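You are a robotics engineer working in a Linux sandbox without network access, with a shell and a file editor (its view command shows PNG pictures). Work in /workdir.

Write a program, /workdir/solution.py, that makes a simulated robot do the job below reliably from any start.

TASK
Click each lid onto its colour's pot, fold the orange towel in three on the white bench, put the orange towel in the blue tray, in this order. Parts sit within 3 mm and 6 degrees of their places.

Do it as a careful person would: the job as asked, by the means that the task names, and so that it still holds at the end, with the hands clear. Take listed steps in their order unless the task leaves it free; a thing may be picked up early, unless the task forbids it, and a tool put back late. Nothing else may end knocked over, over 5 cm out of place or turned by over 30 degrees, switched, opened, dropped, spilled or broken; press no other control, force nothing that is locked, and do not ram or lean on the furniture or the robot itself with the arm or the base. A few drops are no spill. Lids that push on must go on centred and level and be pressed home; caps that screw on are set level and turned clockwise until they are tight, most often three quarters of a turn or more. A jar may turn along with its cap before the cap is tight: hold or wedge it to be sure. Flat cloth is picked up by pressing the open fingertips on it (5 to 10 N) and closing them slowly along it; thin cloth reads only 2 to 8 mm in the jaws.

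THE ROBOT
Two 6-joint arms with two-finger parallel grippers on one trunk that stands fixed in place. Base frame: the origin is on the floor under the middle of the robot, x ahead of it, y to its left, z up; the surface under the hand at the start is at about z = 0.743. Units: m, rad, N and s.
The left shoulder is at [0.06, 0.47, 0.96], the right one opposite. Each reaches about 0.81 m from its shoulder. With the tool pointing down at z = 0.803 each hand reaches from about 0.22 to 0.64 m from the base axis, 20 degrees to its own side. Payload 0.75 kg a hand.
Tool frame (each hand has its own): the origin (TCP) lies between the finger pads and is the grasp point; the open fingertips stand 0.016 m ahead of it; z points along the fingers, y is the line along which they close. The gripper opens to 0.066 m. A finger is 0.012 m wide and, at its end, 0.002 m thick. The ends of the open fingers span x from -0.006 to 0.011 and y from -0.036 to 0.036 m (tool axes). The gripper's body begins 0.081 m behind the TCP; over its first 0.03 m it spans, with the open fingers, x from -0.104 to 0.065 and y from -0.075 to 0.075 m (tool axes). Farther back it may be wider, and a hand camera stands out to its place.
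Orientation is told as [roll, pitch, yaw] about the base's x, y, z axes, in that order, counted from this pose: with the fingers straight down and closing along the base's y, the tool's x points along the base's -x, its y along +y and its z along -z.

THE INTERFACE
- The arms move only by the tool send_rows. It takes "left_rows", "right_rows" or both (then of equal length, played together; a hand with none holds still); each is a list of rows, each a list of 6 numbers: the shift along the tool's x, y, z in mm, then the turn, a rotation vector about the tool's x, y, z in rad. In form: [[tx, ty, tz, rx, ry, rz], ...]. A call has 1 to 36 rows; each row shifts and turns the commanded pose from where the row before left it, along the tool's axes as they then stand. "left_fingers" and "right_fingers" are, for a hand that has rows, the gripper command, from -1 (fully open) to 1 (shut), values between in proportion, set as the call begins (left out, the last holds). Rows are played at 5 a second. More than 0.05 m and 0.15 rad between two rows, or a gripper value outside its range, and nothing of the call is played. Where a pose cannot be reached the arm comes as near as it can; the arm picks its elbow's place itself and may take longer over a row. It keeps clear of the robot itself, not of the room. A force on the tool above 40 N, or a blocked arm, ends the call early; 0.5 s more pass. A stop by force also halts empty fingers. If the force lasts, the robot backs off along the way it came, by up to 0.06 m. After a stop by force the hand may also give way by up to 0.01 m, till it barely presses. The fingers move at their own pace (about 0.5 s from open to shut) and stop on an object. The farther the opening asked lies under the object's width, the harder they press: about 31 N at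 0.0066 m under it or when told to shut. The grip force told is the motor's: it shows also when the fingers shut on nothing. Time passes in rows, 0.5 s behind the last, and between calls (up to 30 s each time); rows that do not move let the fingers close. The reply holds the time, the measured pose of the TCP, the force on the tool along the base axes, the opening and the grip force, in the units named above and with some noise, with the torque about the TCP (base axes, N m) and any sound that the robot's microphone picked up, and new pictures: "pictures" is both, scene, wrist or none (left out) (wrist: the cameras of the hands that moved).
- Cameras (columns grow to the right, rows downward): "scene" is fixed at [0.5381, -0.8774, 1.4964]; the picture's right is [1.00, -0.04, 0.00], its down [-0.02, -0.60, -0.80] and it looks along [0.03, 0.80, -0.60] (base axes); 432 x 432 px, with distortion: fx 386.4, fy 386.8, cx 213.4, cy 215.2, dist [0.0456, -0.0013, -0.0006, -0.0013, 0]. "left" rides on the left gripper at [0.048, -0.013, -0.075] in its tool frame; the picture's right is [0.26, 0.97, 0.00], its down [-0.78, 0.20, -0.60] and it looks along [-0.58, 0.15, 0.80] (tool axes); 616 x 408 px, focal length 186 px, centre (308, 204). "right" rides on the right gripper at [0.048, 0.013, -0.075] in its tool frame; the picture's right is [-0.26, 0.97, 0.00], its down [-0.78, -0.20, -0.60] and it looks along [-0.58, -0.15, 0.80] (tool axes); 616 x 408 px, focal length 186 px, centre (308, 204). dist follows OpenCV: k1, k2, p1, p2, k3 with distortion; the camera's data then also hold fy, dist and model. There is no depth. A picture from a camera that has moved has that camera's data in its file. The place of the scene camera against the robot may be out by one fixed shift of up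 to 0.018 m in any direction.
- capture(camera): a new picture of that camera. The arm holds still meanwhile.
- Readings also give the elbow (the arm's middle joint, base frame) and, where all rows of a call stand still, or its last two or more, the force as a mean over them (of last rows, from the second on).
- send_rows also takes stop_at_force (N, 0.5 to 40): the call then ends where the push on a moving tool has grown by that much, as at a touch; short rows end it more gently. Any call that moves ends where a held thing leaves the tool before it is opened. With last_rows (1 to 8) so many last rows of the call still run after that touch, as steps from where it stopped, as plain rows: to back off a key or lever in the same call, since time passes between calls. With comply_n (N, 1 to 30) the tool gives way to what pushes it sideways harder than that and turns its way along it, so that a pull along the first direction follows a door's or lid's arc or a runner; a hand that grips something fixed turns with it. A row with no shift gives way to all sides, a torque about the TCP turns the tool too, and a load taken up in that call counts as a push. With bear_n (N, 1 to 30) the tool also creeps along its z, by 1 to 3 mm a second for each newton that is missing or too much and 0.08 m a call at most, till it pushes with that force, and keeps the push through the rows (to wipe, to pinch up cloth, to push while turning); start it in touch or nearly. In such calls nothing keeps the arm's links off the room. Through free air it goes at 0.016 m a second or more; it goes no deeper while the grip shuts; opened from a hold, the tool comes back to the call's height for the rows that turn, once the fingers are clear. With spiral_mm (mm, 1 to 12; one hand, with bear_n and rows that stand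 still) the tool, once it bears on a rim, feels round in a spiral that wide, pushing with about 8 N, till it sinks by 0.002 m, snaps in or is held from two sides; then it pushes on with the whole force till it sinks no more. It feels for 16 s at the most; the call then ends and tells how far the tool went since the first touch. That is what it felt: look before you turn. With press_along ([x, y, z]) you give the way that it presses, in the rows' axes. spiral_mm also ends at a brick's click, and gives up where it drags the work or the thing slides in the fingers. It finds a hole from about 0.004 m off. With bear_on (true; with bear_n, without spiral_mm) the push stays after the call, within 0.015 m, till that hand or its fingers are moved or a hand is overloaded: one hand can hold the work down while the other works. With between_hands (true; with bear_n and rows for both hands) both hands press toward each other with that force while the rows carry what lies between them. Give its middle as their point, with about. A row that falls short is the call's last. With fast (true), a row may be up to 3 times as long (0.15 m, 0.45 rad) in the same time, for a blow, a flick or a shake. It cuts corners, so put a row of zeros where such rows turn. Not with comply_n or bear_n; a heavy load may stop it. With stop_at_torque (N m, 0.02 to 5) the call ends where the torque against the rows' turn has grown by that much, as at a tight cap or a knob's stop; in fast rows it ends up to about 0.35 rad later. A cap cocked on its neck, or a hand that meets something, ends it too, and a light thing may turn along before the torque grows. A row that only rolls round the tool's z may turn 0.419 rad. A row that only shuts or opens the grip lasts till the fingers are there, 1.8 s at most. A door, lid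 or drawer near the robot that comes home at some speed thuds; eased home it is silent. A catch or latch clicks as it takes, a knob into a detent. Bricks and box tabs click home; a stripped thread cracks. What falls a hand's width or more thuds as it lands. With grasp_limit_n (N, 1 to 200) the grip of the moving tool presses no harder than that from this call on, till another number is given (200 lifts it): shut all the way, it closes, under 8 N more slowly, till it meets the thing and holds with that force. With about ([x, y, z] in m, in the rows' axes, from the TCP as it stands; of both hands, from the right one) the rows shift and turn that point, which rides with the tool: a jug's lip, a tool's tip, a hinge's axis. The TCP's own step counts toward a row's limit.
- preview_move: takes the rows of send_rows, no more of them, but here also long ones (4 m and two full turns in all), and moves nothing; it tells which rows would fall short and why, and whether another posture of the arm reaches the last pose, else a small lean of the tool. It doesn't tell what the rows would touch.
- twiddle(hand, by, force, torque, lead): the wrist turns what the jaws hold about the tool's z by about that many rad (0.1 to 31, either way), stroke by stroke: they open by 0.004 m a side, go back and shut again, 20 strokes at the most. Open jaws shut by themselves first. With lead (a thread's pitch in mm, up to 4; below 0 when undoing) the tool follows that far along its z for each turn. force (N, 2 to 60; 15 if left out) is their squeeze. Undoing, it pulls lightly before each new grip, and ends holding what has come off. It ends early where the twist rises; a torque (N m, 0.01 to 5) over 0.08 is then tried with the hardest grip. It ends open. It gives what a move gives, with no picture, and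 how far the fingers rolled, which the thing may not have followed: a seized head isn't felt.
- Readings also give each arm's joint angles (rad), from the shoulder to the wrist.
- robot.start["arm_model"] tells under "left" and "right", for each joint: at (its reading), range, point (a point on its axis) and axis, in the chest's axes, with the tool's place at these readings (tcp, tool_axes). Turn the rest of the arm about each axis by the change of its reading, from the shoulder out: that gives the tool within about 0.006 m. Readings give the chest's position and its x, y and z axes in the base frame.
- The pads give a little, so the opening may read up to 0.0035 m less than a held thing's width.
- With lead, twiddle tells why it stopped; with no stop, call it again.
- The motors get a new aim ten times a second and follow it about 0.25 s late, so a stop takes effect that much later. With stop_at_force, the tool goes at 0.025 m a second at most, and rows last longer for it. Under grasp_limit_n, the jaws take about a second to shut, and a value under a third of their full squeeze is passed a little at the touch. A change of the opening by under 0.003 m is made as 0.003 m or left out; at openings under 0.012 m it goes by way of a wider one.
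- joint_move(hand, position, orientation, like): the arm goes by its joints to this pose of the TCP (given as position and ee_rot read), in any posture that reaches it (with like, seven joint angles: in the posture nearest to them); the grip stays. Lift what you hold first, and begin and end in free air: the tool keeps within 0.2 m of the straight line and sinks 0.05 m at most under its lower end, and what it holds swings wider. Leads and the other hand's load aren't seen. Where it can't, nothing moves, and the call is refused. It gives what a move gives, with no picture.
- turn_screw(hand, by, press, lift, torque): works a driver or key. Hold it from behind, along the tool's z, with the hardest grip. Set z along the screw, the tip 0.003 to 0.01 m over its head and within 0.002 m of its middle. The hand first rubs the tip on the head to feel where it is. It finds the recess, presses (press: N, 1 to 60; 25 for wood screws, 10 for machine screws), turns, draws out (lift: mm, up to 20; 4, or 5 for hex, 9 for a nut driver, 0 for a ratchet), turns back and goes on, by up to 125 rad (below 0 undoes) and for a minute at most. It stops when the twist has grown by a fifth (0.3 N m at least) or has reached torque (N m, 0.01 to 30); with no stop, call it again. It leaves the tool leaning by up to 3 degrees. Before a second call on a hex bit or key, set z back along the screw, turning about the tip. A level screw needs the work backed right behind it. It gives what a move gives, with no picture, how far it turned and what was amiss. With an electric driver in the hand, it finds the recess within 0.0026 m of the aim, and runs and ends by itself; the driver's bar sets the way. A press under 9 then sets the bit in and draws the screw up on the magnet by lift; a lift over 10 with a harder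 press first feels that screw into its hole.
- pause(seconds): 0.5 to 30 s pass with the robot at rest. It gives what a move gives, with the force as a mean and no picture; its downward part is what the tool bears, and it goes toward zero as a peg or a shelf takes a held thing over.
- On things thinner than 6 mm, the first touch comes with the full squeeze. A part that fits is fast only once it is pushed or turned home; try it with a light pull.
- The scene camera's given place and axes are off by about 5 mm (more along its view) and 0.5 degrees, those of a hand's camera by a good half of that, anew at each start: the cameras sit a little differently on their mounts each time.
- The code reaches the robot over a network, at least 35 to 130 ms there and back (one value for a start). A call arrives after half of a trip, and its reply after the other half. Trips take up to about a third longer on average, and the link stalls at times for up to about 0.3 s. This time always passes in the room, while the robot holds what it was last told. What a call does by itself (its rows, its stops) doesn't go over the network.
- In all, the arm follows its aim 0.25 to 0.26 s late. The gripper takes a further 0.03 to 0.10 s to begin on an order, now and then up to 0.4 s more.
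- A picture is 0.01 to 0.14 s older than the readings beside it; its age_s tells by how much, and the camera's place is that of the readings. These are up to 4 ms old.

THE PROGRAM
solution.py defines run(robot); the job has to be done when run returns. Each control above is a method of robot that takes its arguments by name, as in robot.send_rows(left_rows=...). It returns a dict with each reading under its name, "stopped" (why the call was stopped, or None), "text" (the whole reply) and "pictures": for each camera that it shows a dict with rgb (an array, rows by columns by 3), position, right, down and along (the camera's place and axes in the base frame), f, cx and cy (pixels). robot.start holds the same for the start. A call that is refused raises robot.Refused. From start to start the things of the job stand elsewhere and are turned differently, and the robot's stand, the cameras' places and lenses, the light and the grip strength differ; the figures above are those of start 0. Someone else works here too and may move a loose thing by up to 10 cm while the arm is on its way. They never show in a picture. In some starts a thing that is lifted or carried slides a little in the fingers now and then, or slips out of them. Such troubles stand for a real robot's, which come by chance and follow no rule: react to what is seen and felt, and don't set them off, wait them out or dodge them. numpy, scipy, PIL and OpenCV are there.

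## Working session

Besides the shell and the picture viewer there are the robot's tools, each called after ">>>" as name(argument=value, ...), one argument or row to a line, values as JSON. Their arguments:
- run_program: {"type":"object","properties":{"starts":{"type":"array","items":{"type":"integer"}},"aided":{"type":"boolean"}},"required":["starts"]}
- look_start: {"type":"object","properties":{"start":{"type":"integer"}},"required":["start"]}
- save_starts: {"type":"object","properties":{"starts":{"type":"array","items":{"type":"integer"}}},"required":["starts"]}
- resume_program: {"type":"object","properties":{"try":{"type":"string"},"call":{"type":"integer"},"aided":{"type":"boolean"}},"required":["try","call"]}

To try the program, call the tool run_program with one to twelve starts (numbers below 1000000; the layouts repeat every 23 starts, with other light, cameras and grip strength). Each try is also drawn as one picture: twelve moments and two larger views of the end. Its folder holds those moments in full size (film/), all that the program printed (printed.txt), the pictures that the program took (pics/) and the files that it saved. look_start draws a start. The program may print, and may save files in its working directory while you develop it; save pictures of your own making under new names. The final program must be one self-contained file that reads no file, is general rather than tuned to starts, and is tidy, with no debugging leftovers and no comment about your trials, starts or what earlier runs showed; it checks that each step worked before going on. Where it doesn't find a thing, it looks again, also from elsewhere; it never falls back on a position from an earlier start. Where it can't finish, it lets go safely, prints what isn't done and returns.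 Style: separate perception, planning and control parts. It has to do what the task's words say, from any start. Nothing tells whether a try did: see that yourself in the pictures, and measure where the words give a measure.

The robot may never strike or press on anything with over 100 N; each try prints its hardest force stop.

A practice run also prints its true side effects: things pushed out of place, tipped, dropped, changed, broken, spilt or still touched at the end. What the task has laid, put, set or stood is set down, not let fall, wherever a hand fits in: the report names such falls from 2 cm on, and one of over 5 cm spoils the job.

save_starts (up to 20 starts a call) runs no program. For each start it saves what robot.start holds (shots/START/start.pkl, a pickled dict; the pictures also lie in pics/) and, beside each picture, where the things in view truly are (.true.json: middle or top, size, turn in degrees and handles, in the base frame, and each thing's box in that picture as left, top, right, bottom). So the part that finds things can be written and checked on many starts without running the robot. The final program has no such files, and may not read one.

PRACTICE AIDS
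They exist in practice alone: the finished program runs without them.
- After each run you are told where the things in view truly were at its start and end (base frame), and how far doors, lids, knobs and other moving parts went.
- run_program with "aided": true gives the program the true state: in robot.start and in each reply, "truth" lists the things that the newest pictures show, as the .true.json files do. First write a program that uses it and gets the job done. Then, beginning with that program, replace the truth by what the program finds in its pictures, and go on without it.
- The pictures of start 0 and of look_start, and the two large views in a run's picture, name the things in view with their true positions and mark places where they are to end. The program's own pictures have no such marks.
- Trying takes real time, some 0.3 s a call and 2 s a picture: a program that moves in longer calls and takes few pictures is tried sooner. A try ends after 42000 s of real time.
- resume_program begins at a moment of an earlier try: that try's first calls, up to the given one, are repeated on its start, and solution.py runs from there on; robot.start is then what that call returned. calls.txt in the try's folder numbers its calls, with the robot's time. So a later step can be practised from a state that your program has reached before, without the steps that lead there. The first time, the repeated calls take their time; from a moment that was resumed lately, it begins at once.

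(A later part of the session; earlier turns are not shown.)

View /workdir/view/scene0.jpg

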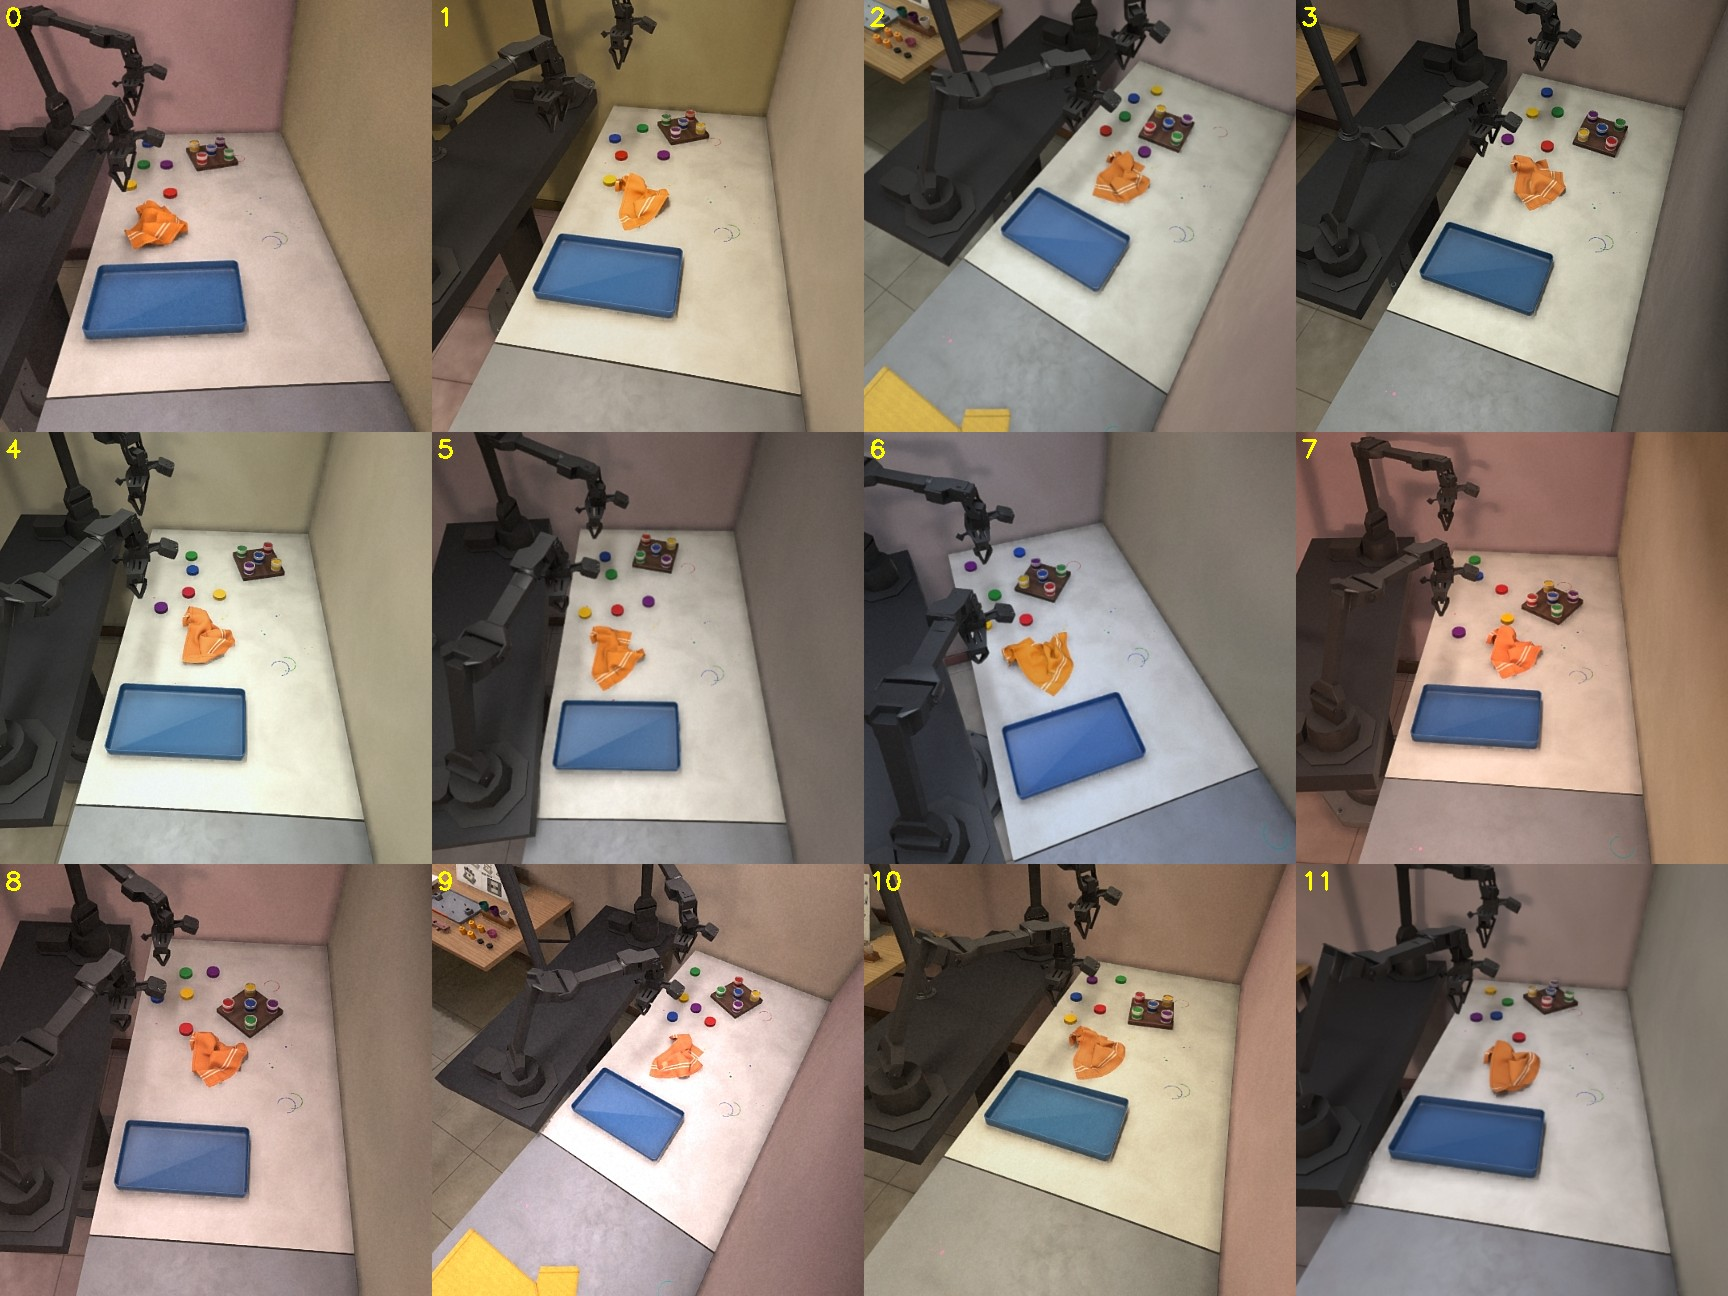

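View /workdir/view/scene1.jpg

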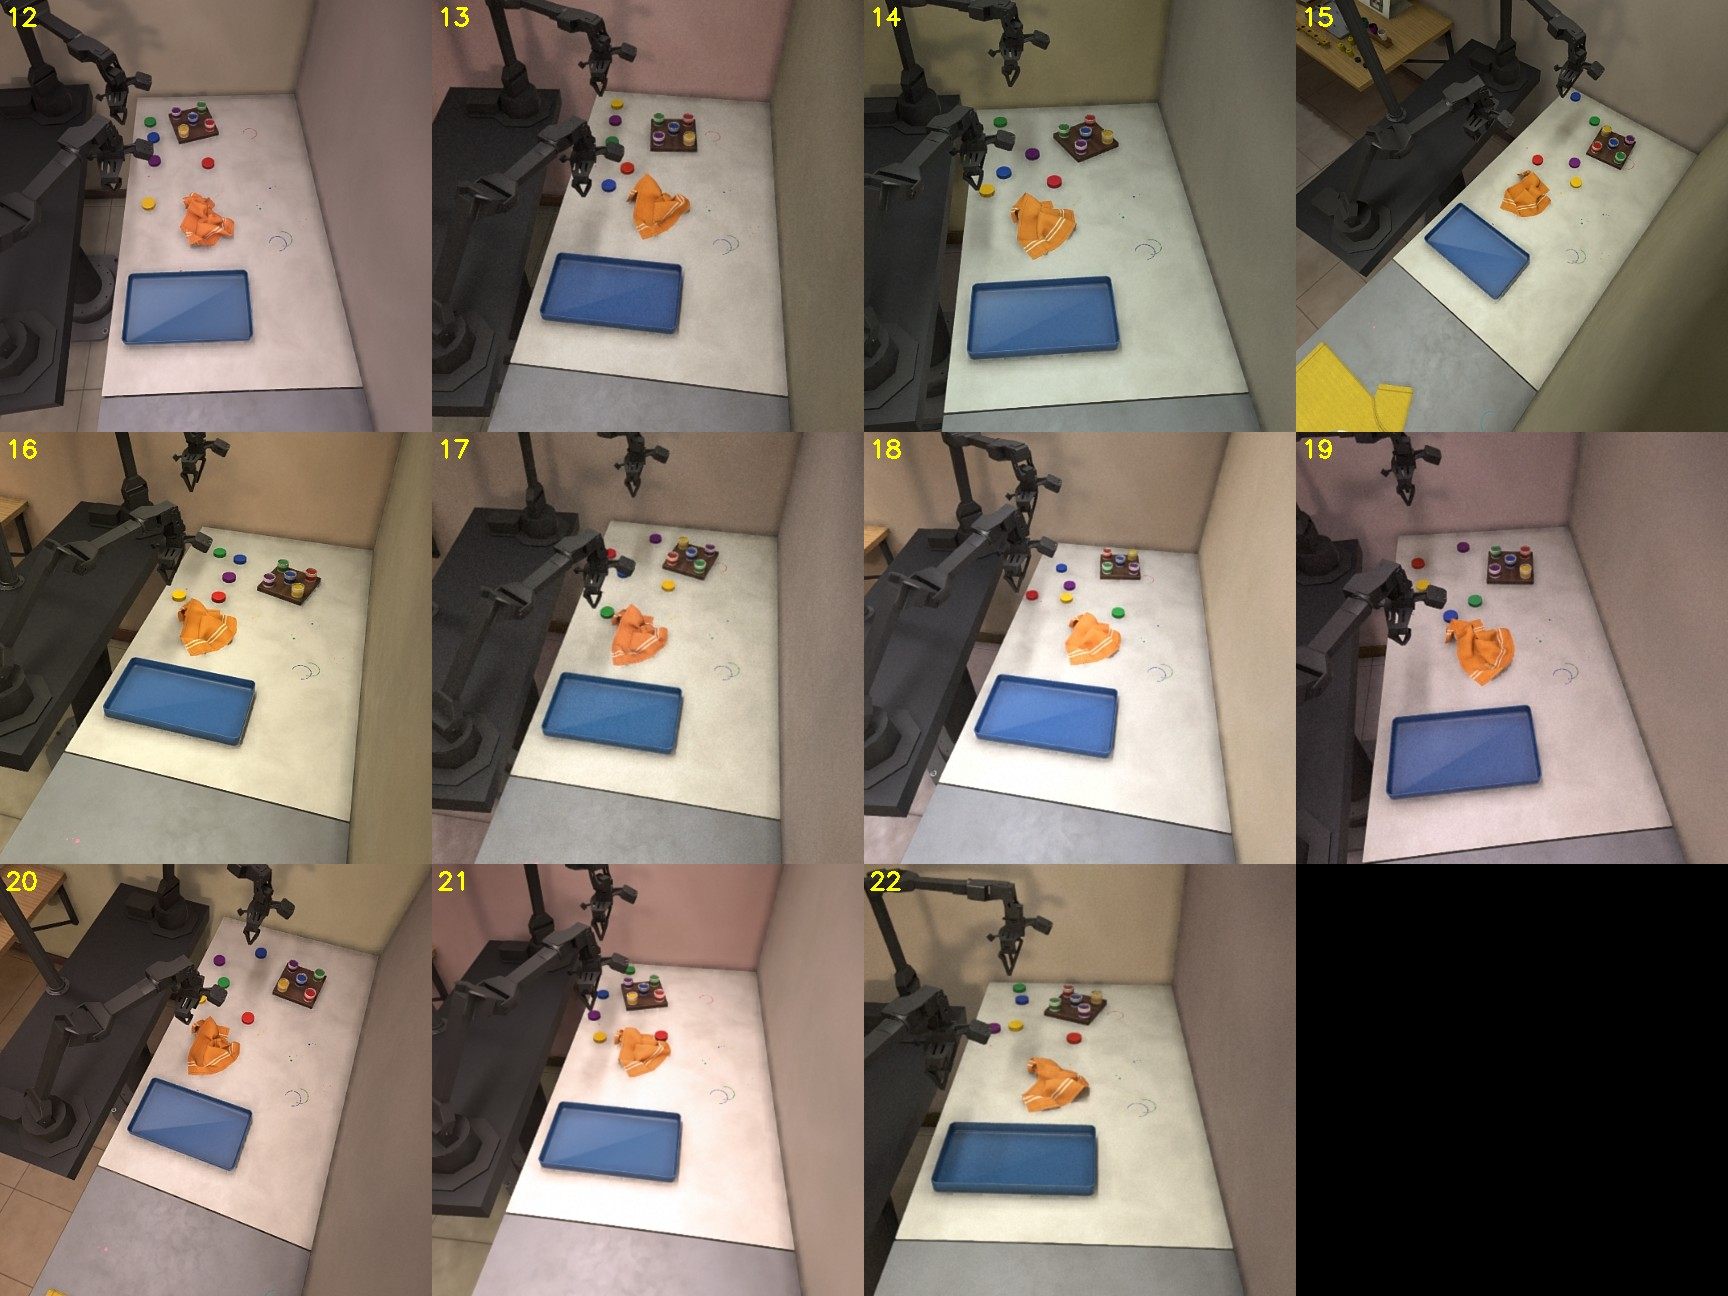

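View /workdir/view/right0.jpg

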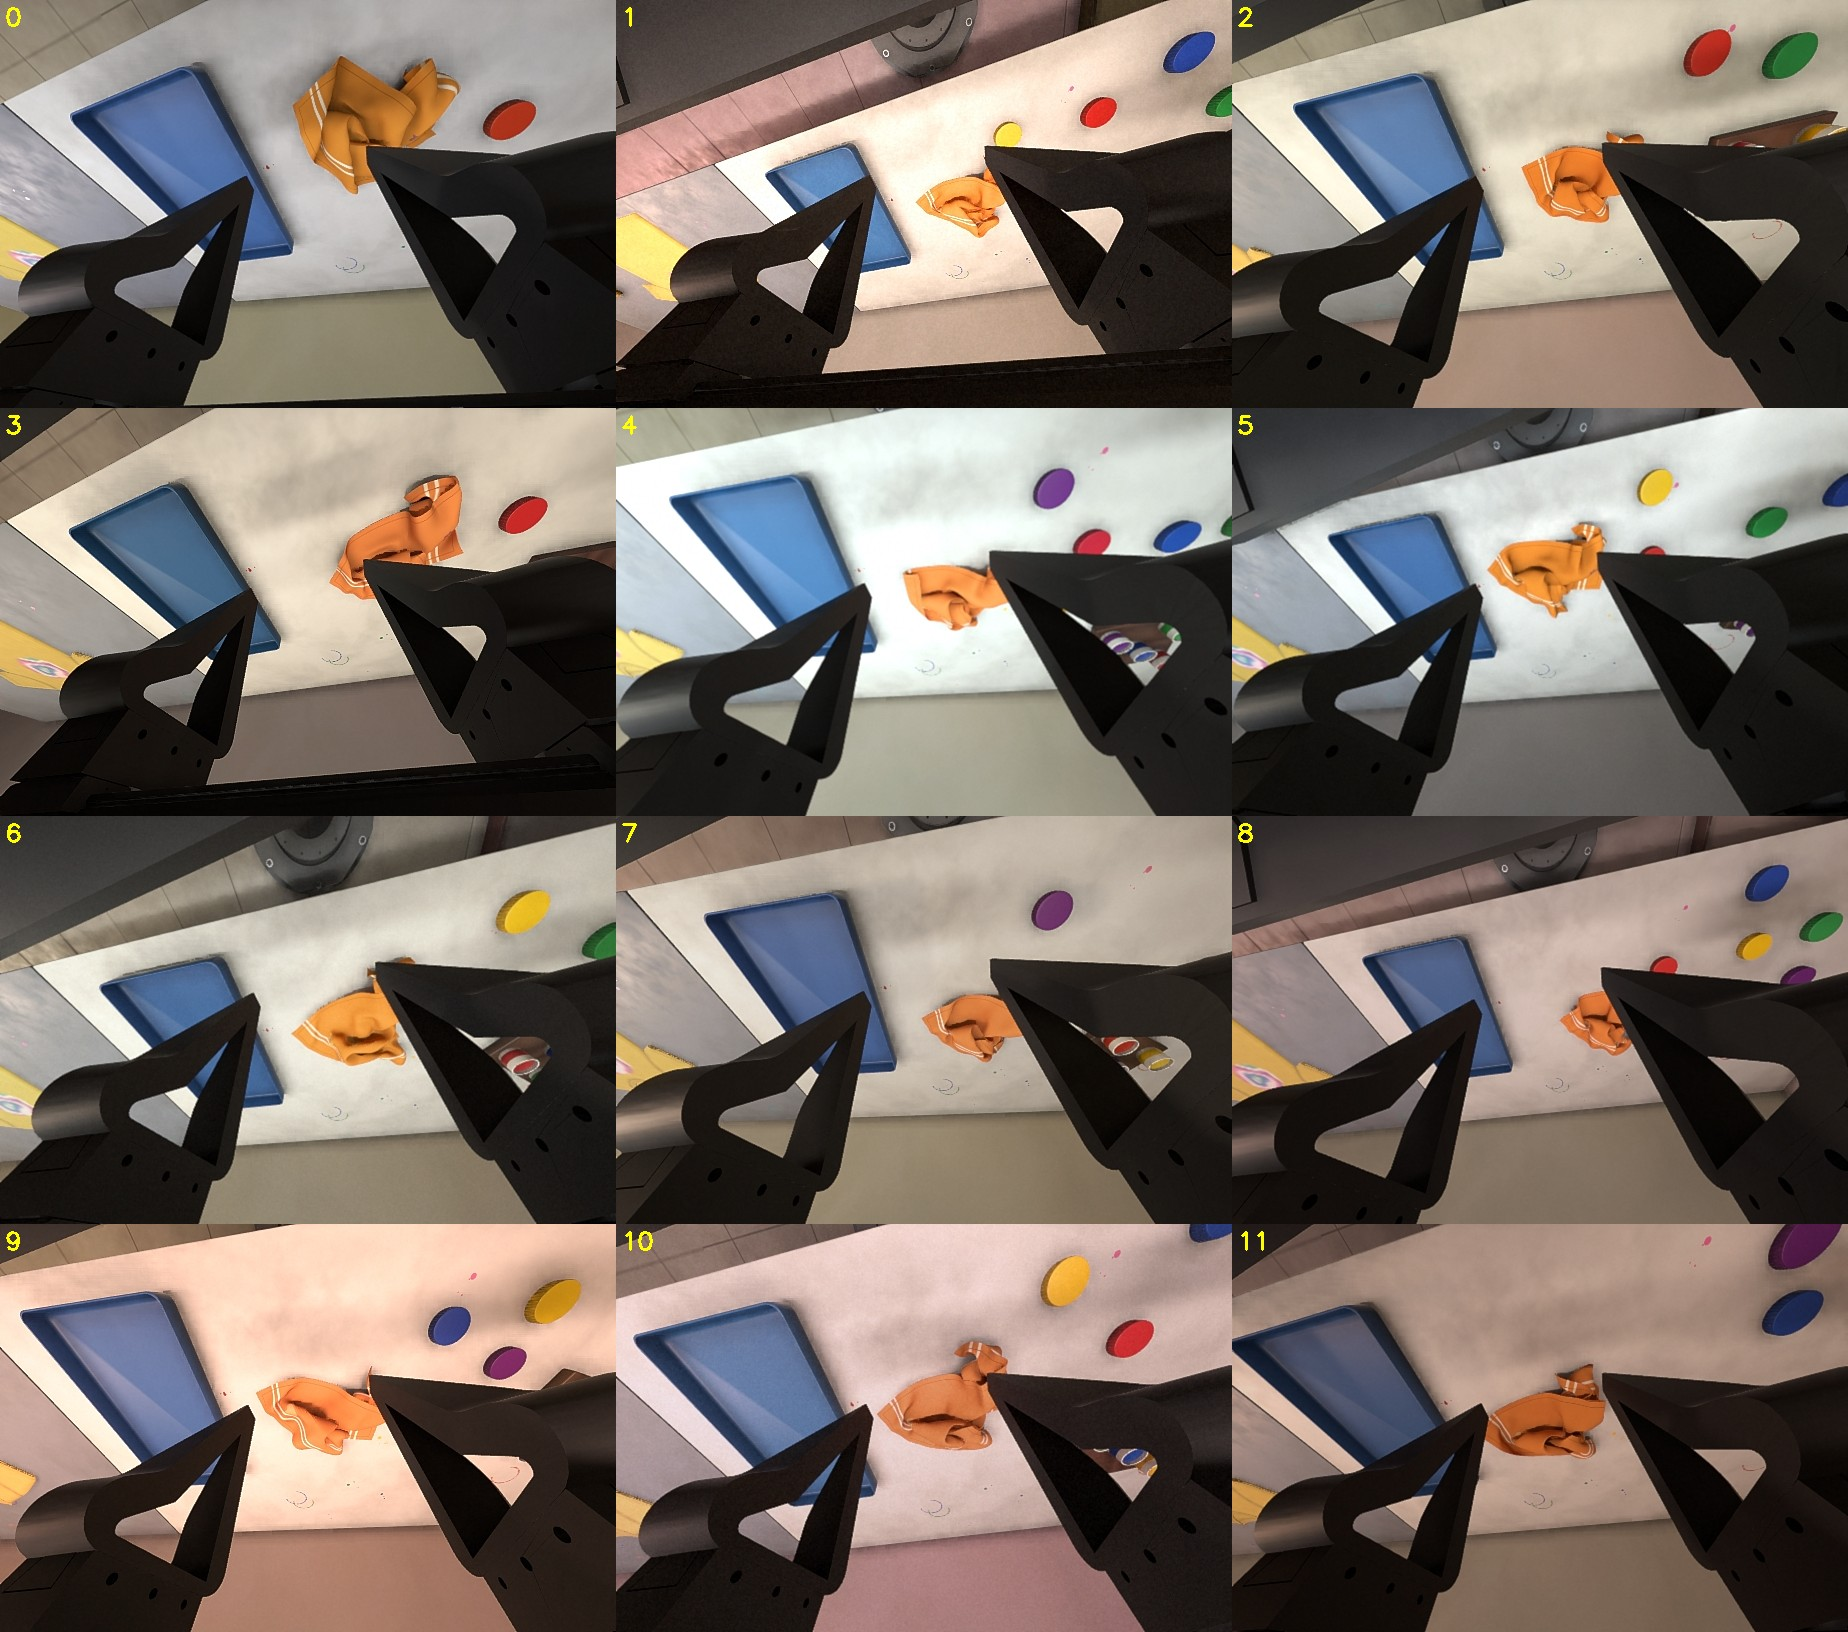

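View /workdir/view/left0.jpg

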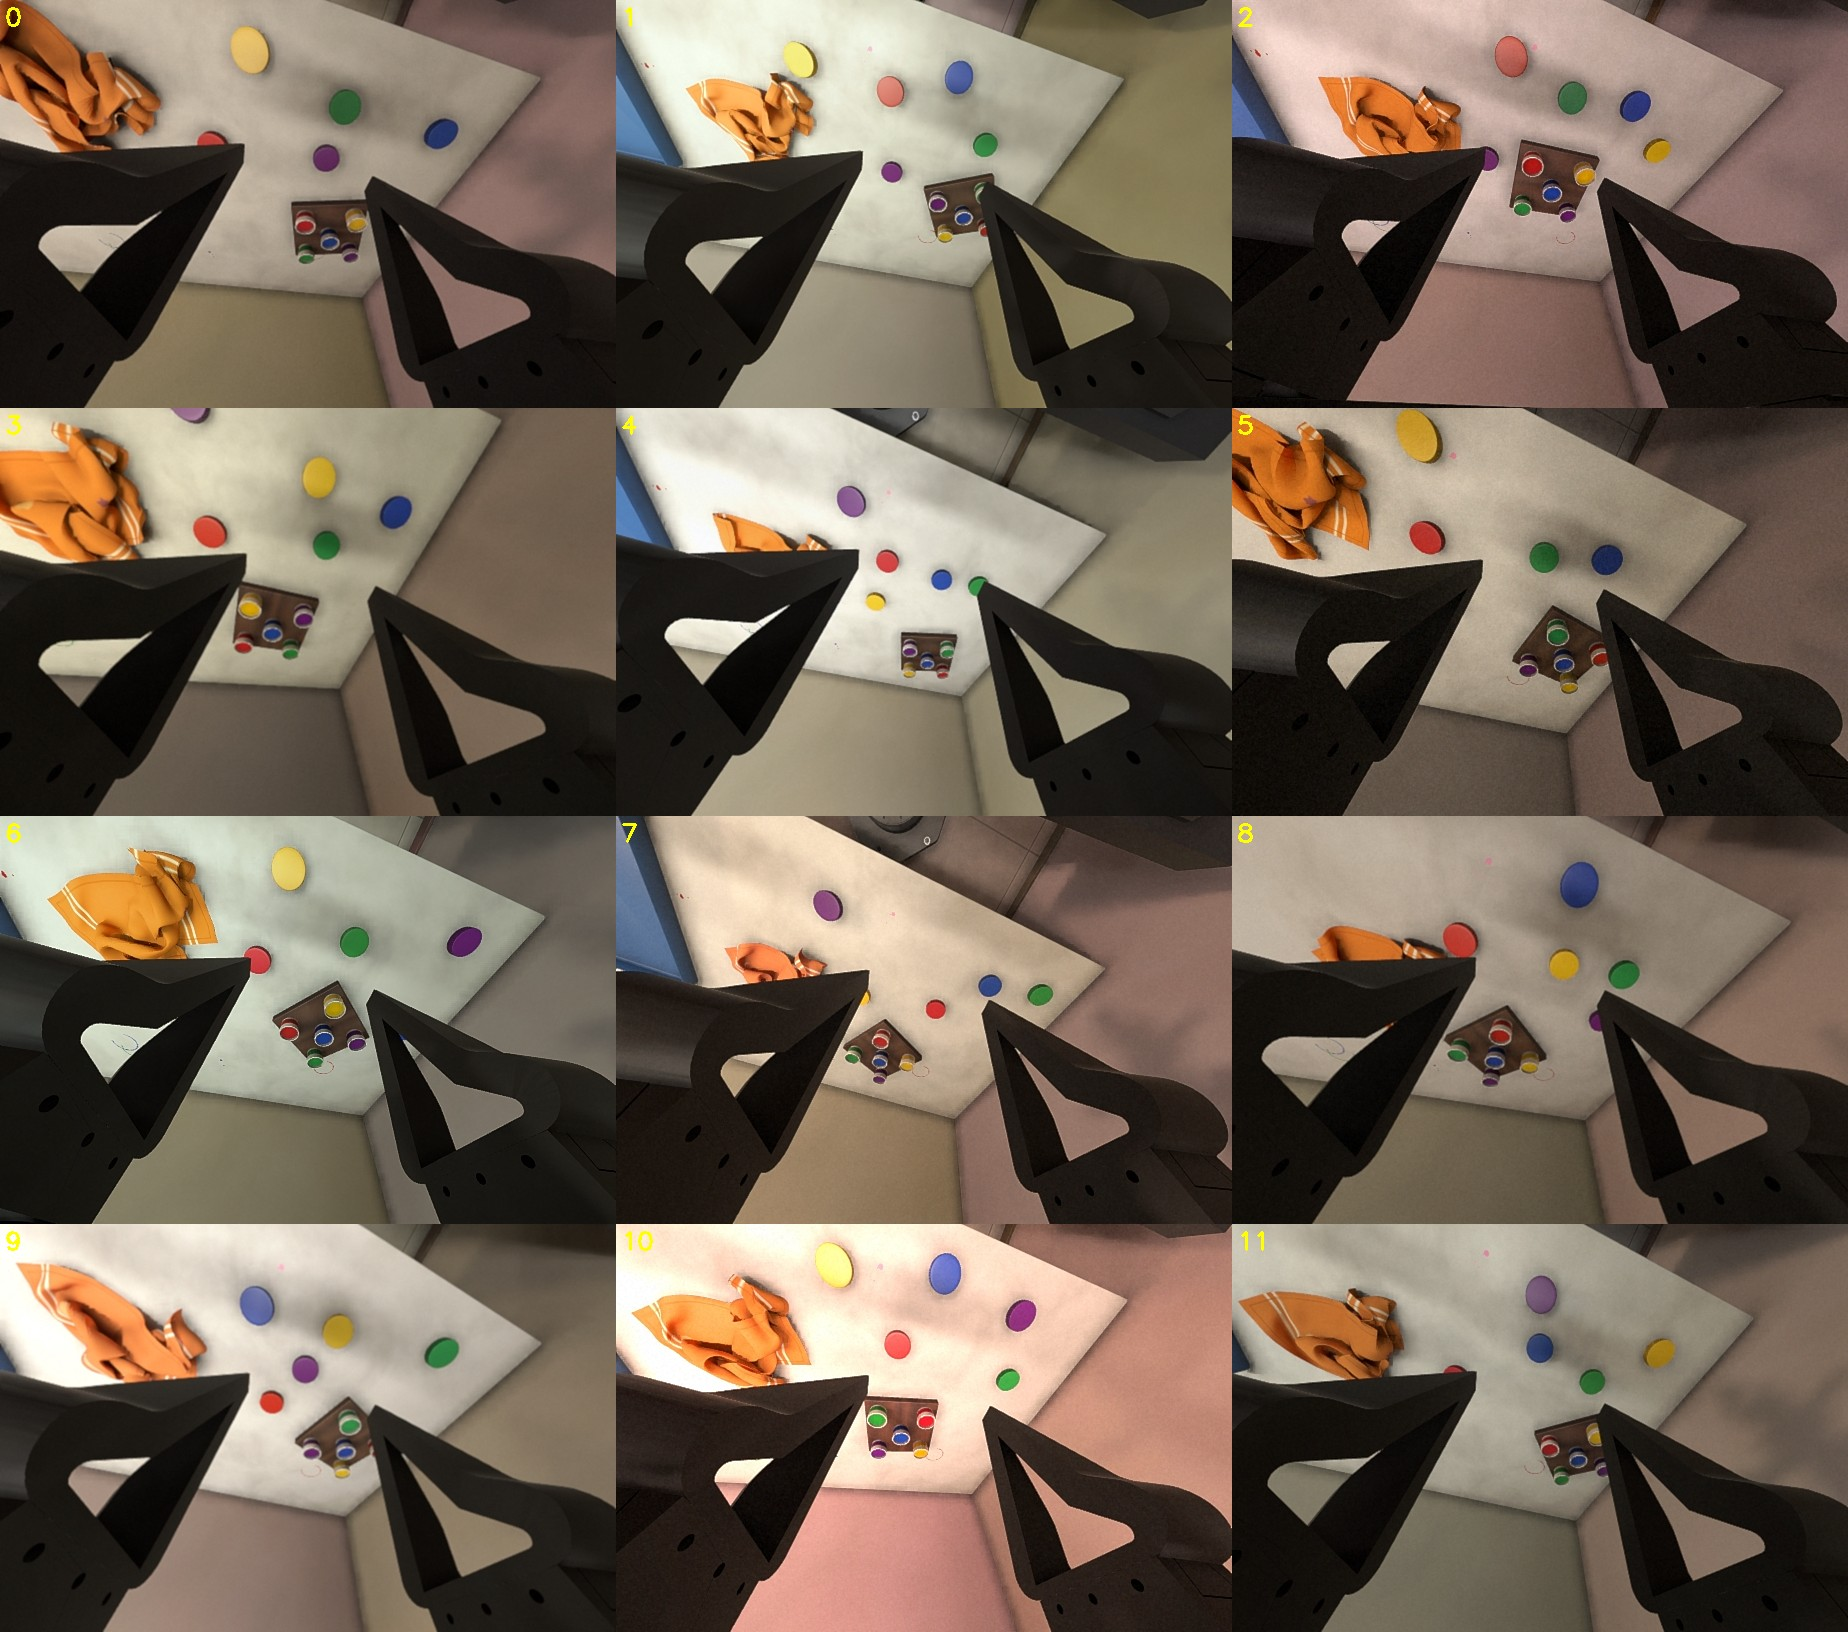

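```bash
cd /workdir && cat > solution.py <<'E'
import numpy as np, time, pickle, os, sys
from scipy.spatial.transform import Rotation as Rot
R0=np.diag([-1.,1,-1])
def pose(r,h):
    return np.array(r[h+'_position']), Rot.from_euler('xyz',r[h+'_ee_rot']).as_matrix()@R0
def rows(p,R,q,S,step=0.03,turn=0.12):
    rv=Rot.from_matrix(R.T@S).as_rotvec()
    n=int(max(1,np.ceil(np.linalg.norm(q-p)/step),np.ceil(np.linalg.norm(rv)/turn)))
    out=[]
    for i in range(n):
        Ri=R@Rot.from_rotvec(rv*i/n).as_matrix()
        out.append([*map(float,Ri.T@(q-p)/n*1000),*map(float,rv/n)])
    return out
def run(robot):
    print(os.getcwd(),[a for a in dir(robot) if not a.startswith('_')])
    log=[robot.start]
    print(robot.start.keys())
    T={t['name']:t for t in robot.start['truth']}
    h='left'
    p,R=pose(robot.start,h)
    def go(q,S,pics='wrist',**kw):
        nonlocal p,R
        q=np.array(q,float)
        t=time.time()
        r=robot.send_rows(**{h+'_rows':rows(p,R,q,S)},pictures=pics,**kw)
        p,R=q,S
        a,A=pose(r,h)
        print('t %.2f real %.1f'%(r['time'],time.time()-t),'cmd',q.round(4),'err',((a-q)*1000).round(1),np.degrees(Rot.from_matrix(A@S.T).as_rotvec()).round(2),r[h+'_force'],r['stopped'])
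        log.append(r)
        return r
    b=np.array(T['paint pot block']['centre'])
    r=go(p,R,'none'); print(r['text']); print(r.keys())
    go(p,R,'none'); go(p,R,'none')
    go([b[0]-0.1,b[1],0.95],R0)
    go([b[0],b[1],0.90],R0)
    r=go([b[0],b[1],0.85],R0,'both'); print(r['text'])
    go([b[0],b[1],0.85],R0,'none')
    for i in range(4): go(p+[0.001,0,0],R0,'none')
    for i in range(8): go(p+[-0.001,0,0],R0,'none')
    for i in range(6): go(p+[0,0.001,0],R0,'none')
    for i in range(8): go(p+[0,-0.001,0],R0,'none')
    go([b[0],b[1],0.90],R0,'none')
    l=np.array(T['purple pot lid']['centre'])
    go([l[0],l[1],0.90],R0)
    go([l[0],l[1],0.81],R0)
    go([l[0],l[1],0.81],R0,left_fingers=1)
    go([l[0],l[1],0.81],R0,left_fingers=1)
    r=robot.preview_move(left_rows=[[-400,0,0,0,0,0],[-100,0,0,0,0,0]]); print(r)
    t=time.time(); r=robot.capture(camera='scene'); print(time.time()-t, r.keys(), r['text'])
    t=time.time(); r=robot.pause(seconds=5); print(time.time()-t, r.keys(), r['text'])
    pickle.dump(log,open('log.pkl','wb'))
E
```

```text
(no output)
```

>>> run_program(
  starts=[0],
  aided=true,
)

```text
start 0: the program ran to its end; ended at 41 s after 41 calls; force stops 0; side effects: none; picture: runs/004_start0/film.png
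truly, at the start (base frame, m): paint pot block middle [0.593, 0.523, 0.77], turned -75.0 degrees; purple pot lid middle [0.416, 0.462, 0.751], turned -50.0 degrees; green pot lid middle [0.327, 0.465, 0.751], turned -26.0 degrees; yellow pot lid middle [0.294, 0.317, 0.751], turned -70.0 degrees; red pot lid middle [0.44, 0.262, 0.751], turned -49.0 degrees; blue pot lid middle [0.326, 0.645, 0.751], turned -100.0 degrees; orange towel middle [0.41, 0.078, 0.764], its own corners [[0.346, 0.13, 0.744], [0.428, 0.164, 0.769], [0.502, 0.103, 0.744], [0.349, -0.019, 0.744]], 22% lying open; white bench top [0.574, 0.157, 0.743], turned -89.0 degrees; blue tray top [0.46, -0.215, 0.747], turned -89.0 degrees; blue tray middle [0.46, -0.215, 0.76], turned -89.0 degrees
truly, at the end (base frame, m): paint pot block middle [0.593, 0.523, 0.77], turned -75.0 degrees; purple pot lid middle [0.416, 0.462, 0.751], turned -50.0 degrees; green pot lid middle [0.327, 0.465, 0.751], turned -26.0 degrees; yellow pot lid middle [0.294, 0.317, 0.751], turned -70.0 degrees; red pot lid middle [0.44, 0.262, 0.751], turned -49.0 degrees; blue pot lid middle [0.326, 0.645, 0.751], turned -100.0 degrees; orange towel middle [0.41, 0.078, 0.764], its own corners [[0.346, 0.13, 0.744], [0.428, 0.164, 0.769], [0.502, 0.103, 0.744], [0.349, -0.019, 0.744]], 22% lying open; white bench top [0.574, 0.157, 0.743], turned -89.0 degrees; blue tray top [0.46, -0.215, 0.747], turned -89.0 degrees; blue tray middle [0.46, -0.215, 0.76], turned -89.0 degrees
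9]}, {'name': 'green pot lid', 'centre': [0.327, 0.465, 0.751], 'size': [0.049, 0.049, 0.016], 'yaw': -26.0, 'tilt': 0, 'foot_top_z': [0.743, 0.759]}, {'name': 'yellow pot lid', 'centre': [0.294, 0.317, 0.751], 'size': [0.049, 0.049, 0.016], 'yaw': -70.0, 'tilt': 0, 'foot_top_z': [0.743, 0.759]}, {'name': 'red pot lid', 'centre': [0.44, 0.262, 0.751], 'size': [0.049, 0.049, 0.016], 'yaw': -49.0, 'tilt': 0, 'foot_top_z': [0.743, 0.759]}, {'name': 'blue pot lid', 'centre': [0.326, 0.645, 0.751], 'size': [0.049, 0.049, 0.016], 'yaw': -100.0, 'tilt': 0, 'foot_top_z': [0.743, 0.759]}, {'name': 'orange towel', 'centre': [0.41, 0.078, 0.764], 'corners': [[0.313, 0.053, 0.755], [0.349, -0.019, 0.744], [0.506, 0.049, 0.753], [0.386, 0.184, 0.744]], 'top_z': 0.796, 'own_corners': [[0.346, 0.13, 0.744], [0.428, 0.164, 0.769], [0.502, 0.103, 0.744], [0.349, -0.019, 0.744]], 'lies_open': 0.22}, {'name': 'white bench', 'top': [0.574, 0.157, 0.743], 'size': [1.18, 0.68], 'yaw': -89.0}, {'name': 'blue tray', 'top': [0.46, -0.215, 0.747], 'size': [0.2, 0.36], 'yaw': -89.0}, {'name': 'blue tray', 'centre': [0.46, -0.215, 0.76], 'size': [0.21, 0.37, 0.035], 'yaw': -89.0, 'tilt': 0, 'foot_top_z': [0.743, 0.778]}], 'pictures': {}}
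0.3038167953491211 dict_keys(['stopped', 'text', 'taken', 'truth', 'pictures']) taken
2.879621744155884 dict_keys(['stopped', 'text', 'time', 'left_position', 'left_ee_rot', 'left_force', 'left_mean force', 'left_torque', 'left_opening', 'left_finger_force', 'left_joint angles', 'left_elbow', 'right_position', 'right_ee_rot', 'right_force', 'right_mean force', 'right_torque', 'right_opening', 'right_finger_force', 'right_joint angles', 'right_elbow', 'chest position', 'chest axes', 'truth', 'pictures']) time: 41.1
left_position: [0.4182, 0.4612, 0.8143]
left_ee_rot: [-0.005, -0.007, -0.002]
left_force: [0.4, 0.0, 2.0]
left_mean force: [0.32, 0.16, 2.14]
left_torque: [-0.01, 0.09, 0.0]
left_opening: 0.0
left_finger_force: 22.3
left_joint angles: [0.023, 0.305, 0.0, 2.061, 0.005, 0.77, 0.016]
left_elbow: [0.2068, 0.4669, 1.2281]
right_position: [0.3519, 0.0161, 0.9539]
right_ee_rot: [-0.028, 0.021, 0.005]
right_force: [0.7, 1.4, -2.6]
right_mean force: [0.82, 1.49, -2.35]
right_torque: [-0.12, 0.15, 0.03]
right_opening: 0.066
right_finger_force: 0.1
right_joint angles: [1.028, 1.044, 0.0, 0.206, 0.005, 1.927, 1.025]
right_elbow: [0.209, -0.2221, 1.0589]
chest position: [0.0, -0.0, 0.9599]
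chest axes: [[1.0, 0.0, 0.0], [0.0, 1.0, 0.0], [0.0, 0.0, 1.0]]
```

```bash
cd /workdir; ls -R runs/004_start0 | head -70; cut -c1-400 runs/004_start0/printed.txt | grep -v '^right\|^chest' | head -90; head -5 runs/004_start0/calls.txt | cut -c1-300
```

```text
runs/004_start0:
calls.txt
film
film.png
log.pkl
pics
printed.txt
solution.py

runs/004_start0/film:
00_0s.png
01_5s.png
02_7s.png
03_13s.png
04_18s.png
05_24s.png
06_24s.png
07_30s.png
08_35s.png
09_36s.png
10_41s.png
11_41s.png

runs/004_start0/pics:
000_left.json
000_left.png
000_right.json
000_right.png
000_scene.json
000_scene.png
004_left.json
004_left.png
006_left.json
006_left.png
007_left.json
007_left.png
007_scene.json
007_scene.png
040_left.json
040_left.png
041_left.json
041_left.png
042_left.json
042_left.png
043_left.json
043_left.png
046_scene.json
046_scene.png
/workdir/runs/004_start0 ['Refused', 'start']
dict_keys(['stopped', 'text', 'time', 'left_position', 'left_ee_rot', 'left_force', 'left_torque', 'left_opening', 'left_finger_force', 'left_joint angles', 'left_elbow', 'right_position', 'right_ee_rot', 'right_force', 'right_torque', 'right_opening', 'right_finger_force', 'right_joint angles', 'right_elbow', 'chest position', 'chest axes', 'truth', 'pictures', 'arm_model'])
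t 0.80 real 0.4 cmd [0.3332 0.3967 1.0066] err [0.2 0.3 0. ] [ 0.11 -0.06 -0.  ] [1.7, -0.1, 1.2] None
time: 0.8
left_position: [0.3334, 0.397, 1.0066]
left_ee_rot: [0.007, 0.013, 0.0]
left_force: [1.7, -0.1, 1.2]
left_mean force: [0.71, -0.16, 0.47]
left_torque: [-0.05, 0.14, -0.01]
left_opening: 0.066
left_finger_force: 0.1
left_joint angles: [0.262, -0.222, 0.0, 1.993, -0.003, 1.388, 0.262]
left_elbow: [0.052, 0.4719, 1.2659]
left joints allow a turn about the tool's z of: [3.316, -2.793]
dict_keys(['stopped', 'text', 'time', 'left_position', 'left_ee_rot', 'left_force', 'left_mean force', 'left_torque', 'left_opening', 'left_finger_force', 'left_joint angles', 'left_elbow', 'right_position', 'right_ee_rot', 'right_force', 'right_mean force', 'right_torque', 'right_opening', 'right_finger_force', 'right_joint angles', 'right_elbow', "left joints allow a turn about the tool's z of",
t 1.60 real 0.4 cmd [0.3332 0.3967 1.0066] err [0.2 0.3 0. ] [ 0.11 -0.06 -0.  ] [0.5, 0.3, 0.6] None
t 2.40 real 0.4 cmd [0.3332 0.3967 1.0066] err [0.2 0.3 0. ] [ 0.11 -0.06 -0.  ] [1.3, -0.1, 1.8] None
t 5.00 real 1.7 cmd [0.493 0.523 0.95 ] err [-3.8 -0.4 -0.4] [-0.4   0.4   0.12] [-7.1, -0.5, 0.8] None
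t 6.40 real 1.0 cmd [0.593 0.523 0.9  ] err [-2.4 -0.2 -0.9] [-0.29  0.52  0.  ] [-10.6, -2.0, -1.4] None
t 7.40 real 0.9 cmd [0.593 0.523 0.85 ] err [2.1 0.2 3.5] [-0.29 -0.11 -0.  ] [1.4, 0.0, 2.3] None
time: 7.4
left_position: [0.5951, 0.5232, 0.8535]
left_ee_rot: [-0.005, -0.002, 0.0]
left_force: [1.4, 0.0, 2.3]
left_torque: [0.03, 0.14, 0.0]
left_opening: 0.066
left_finger_force: 0.1
left_joint angles: [-0.101, 0.757, 0.0, 1.096, 0.005, 1.288, -0.103]
left_elbow: [0.3079, 0.495, 1.137]
left joints allow a turn about the tool's z of: [2.967, -3.142]
t 8.20 real 0.4 cmd [0.593 0.523 0.85 ] err [2.2 0.2 3.2] [-0.29 -0.11 -0.  ] [1.6, 0.5, 3.5] None
t 9.00 real 0.4 cmd [0.594 0.523 0.85 ] err [1.  0.3 2.7] [-0.29 -0.11 -0.  ] [-1.2, -0.2, 1.2] None
t 9.80 real 0.4 cmd [0.595 0.523 0.85 ] err [-0.4  0.3  0.4] [-0.29  0.23  0.  ] [-7.4, -0.8, 1.2] None
t 10.60 real 0.4 cmd [0.596 0.523 0.85 ] err [-1.   0.3 -1.2] [-0.29  0.4   0.  ] [-10.3, -0.6, -0.3] None
t 11.40 real 0.4 cmd [0.597 0.523 0.85 ] err [-1.3  0.3 -1.6] [-0.29  0.4   0.  ] [-10.3, -1.2, -0.5] None
t 12.20 real 0.4 cmd [0.596 0.523 0.85 ] err [-0.2  0.3 -1.6] [-0.29  0.4   0.  ] [-3.8, 0.0, 0.0] None
t 13.00 real 0.4 cmd [0.595 0.523 0.85 ] err [ 0.8  0.3 -1.6] [-0.29  0.4   0.  ] [-4.6, -0.3, 0.5] None
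t 13.80 real 0.5 cmd [0.594 0.523 0.85 ] err [ 1.8  0.3 -1.6] [-0.29  0.4   0.  ] [3.4, 0.2, 0.6] None
t 14.50 real 0.4 cmd [0.593 0.523 0.85 ] err [ 1.9  0.3 -3. ] [-0.4   0.57  0.  ] [6.7, 0.6, 1.0] None
t 15.30 real 0.4 cmd [0.592 0.523 0.85 ] err [ 0.9  0.1 -5.6] [-0.4   0.92  0.  ] [7.8, 0.6, -0.1] None
t 16.10 real 0.4 cmd [0.591 0.523 0.85 ] err [ 0.5  0.  -8.1] [-0.4   1.09  0.  ] [10.1, 1.3, 0.2] None
t 16.90 real 0.5 cmd [0.59  0.523 0.85 ] err [ -0.6  -0.2 -10.6] [-0.4   1.49  0.01] [11.3, 1.2, -1.1] None
t 17.70 real 0.5 cmd [0.589 0.523 0.85 ] err [ -1.2  -0.5 -13.1] [-0.52  1.66  0.01] [12.9, 0.9, -2.3] None
t 18.50 real 0.5 cmd [0.589 0.524 0.85 ] err [ -1.2  -1.5 -13. ] [-0.52  1.66  0.01] [10.2, 1.0, -2.0] None
t 19.30 real 0.6 cmd [0.589 0.525 0.85 ] err [ -1.2  -2.5 -13. ] [-0.51  1.66 -0.11] [9.3, 0.6, -1.3] None
t 20.10 real 0.5 cmd [0.589 0.526 0.85 ] err [ -1.5  -2.9 -13. ] [-0.51  1.66 -0.11] [8.1, 1.3, -2.3] None
t 20.80 real 0.4 cmd [0.589 0.527 0.85 ] err [ -1.4  -3.2 -13. ] [-0.51  1.66 -0.11] [7.7, -0.2, -3.1] None
t 21.60 real 0.4 cmd [0.589 0.528 0.85 ] err [ -1.3  -3.  -13. ] [-0.51  1.66 -0.11] [6.8, 1.1, -2.5] None
t 22.40 real 0.5 cmd [0.589 0.529 0.85 ] err [ -1.5  -3.2 -13.1] [-0.51  1.66 -0.11] [7.4, 0.6, -3.2] None
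t 23.20 real 0.5 cmd [0.589 0.528 0.85 ] err [ -1.7  -1.7 -13.2] [-0.51  1.66 -0.11] [8.4, 1.1, -2.9] None
t 24.00 real 0.5 cmd [0.589 0.527 0.85 ] err [ -1.7  -0.7 -13.2] [-0.51  1.66 -0.11] [9.4, 0.2, -3.0] None
t 24.80 real 0.6 cmd [0.589 0.526 0.85 ] err [ -1.7   0.3 -13.2] [-0.51  1.66 -0.11] [10.5, 1.5, -1.7] None
t 25.60 real 0.4 cmd [0.589 0.525 0.85 ] err [ -1.6   1.3 -13.2] [-0.51  1.66 -0.11] [11.5, 2.4, -2.1] None
t 26.40 real 0.5 cmd [0.589 0.524 0.85 ] err [ -1.6   1.7 -13. ] [-0.52  1.66  0.01] [5.6, 0.8, -2.8] None
t 27.20 real 0.5 cmd [0.589 0.523 0.85 ] err [ -1.5   1.9 -12.9] [-0.52  1.66  0.01] [6.7, 1.1, -2.9] None
t 28.00 real 0.5 cmd [0.589 0.522 0.85 ] err [ -1.5   1.7 -12.7] [-0.52  1.6   0.01] [11.4, 1.9, -1.2] None
t 28.80 real 0.5 cmd [0.589 0.521 0.85 ] err [ -1.2   0.8 -12.8] [-0.52  1.6   0.01] [12.4, 2.3, -1.8] None
t 29.80 real 0.6 cmd [0.593 0.523 0.9  ] err [ -1.4  -0.5 -16.5] [-0.52  2.06  0.01] [1.0, -0.3, -4.2] None
t 31.80 real 1.6 cmd [0.416 0.462 0.9  ] err [ 1.7 -0.1 -3.5] [-0.23  0.8  -0.11] [7.5, -0.4, -1.0] None
t 33.00 real 0.9 cmd [0.416 0.462 0.81 ] err [ 3.2 -0.9  6.3] [-0.17 -0.4  -0.12] [1.1, 0.1, 2.5] None
t 34.60 real 1.1 cmd [0.416 0.462 0.81 ] err [ 2.2 -0.8  4.3] [-0.29 -0.4  -0.12] [0.1, -0.6, 1.7] None
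t 35.40 real 0.7 cmd [0.416 0.462 0.81 ] err [ 2.2 -0.8  4.3] [-0.29 -0.4  -0.12] [0.2, 0.3, 1.5] None
{'stopped': None, 'text': 'left hand would fall short: row 1, 2 (row 1: joint 2 at its end (1 is at the shoulder); short by 0.156 m and 0.0 rad; no clear posture reaches the last pose from here)', 'left hand would fall short': 'row 1, 2 (row 1: joint 2 at its end (1 is at the shoulder); short by 0.156 m and 0.0 rad; no clear posture reaches the last pose from here)', 'truth': [{'name': 'paint pot 
0.3038167953491211 dict_keys(['stopped', 'text', 'taken', 'truth', 'pictures']) taken
2.879621744155884 dict_keys(['stopped', 'text', 'time', 'left_position', 'left_ee_rot', 'left_force', 'left_mean force', 'left_torque', 'left_opening', 'left_finger_force', 'left_joint angles', 'left_elbow', 'right_position', 'right_ee_rot', 'right_force', 'right_mean force', 'right_torque', 'right_opening', 'right_finger_force', 'right_joint angles', 'right_elbow', 'chest position', 'chest axes',
left_position: [0.4182, 0.4612, 0.8143]
left_ee_rot: [-0.005, -0.007, -0.002]
left_force: [0.4, 0.0, 2.0]
left_mean force: [0.32, 0.16, 2.14]
left_torque: [-0.01, 0.09, 0.0]
left_opening: 0.0
left_finger_force: 22.3
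left_joint angles: [0.023, 0.305, 0.0, 2.061, 0.005, 0.77, 0.016]
left_elbow: [0.2068, 0.4669, 1.2281]
1 0.8 s send_rows
2 1.6 s send_rows
3 2.4 s send_rows
4 5.0 s send_rows
5 6.4 s send_rows
```

```bash
cd /workdir && cat > dev/mont.py <<'E'
import sys,cv2,numpy as np,os
# usage: mont.py out cols scale files...
def mont(ims,cols,out=None,labels=None):
    H=max(i.shape[0] for i in ims);W=max(i.shape[1] for i in ims)
    rows=-(-len(ims)//cols)
    M=np.zeros((rows*H,cols*W,3),np.uint8)
    for k,i in enumerate(ims):
        if i.ndim==2: i=np.dstack([i]*3)
        i=np.ascontiguousarray(i).copy()
        if labels: 
            cv2.putText(i,str(labels[k]),(3,14),0,0.5,(0,0,0),3); cv2.putText(i,str(labels[k]),(3,14),0,0.5,(0,255,255),1)
        M[k//cols*H:k//cols*H+i.shape[0],k%cols*W:k%cols*W+i.shape[1]]=i
    if out: cv2.imwrite(out,M,[1,92])
    return M
if __name__=='__main__':
    out,cols,sc=sys.argv[1],int(sys.argv[2]),float(sys.argv[3])
    fs=sys.argv[4:]
    mont([cv2.resize(cv2.imread(f),None,fx=sc,fy=sc,interpolation=cv2.INTER_CUBIC if sc>1 else cv2.INTER_AREA) for f in fs],cols,out,[os.path.basename(f)[:-4] for f in fs])
E
python3 dev/mont.py view/a.jpg 2 1.3 runs/004_start0/pics/{006,007,041,043}_left.png
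```

```text
(no output)
```

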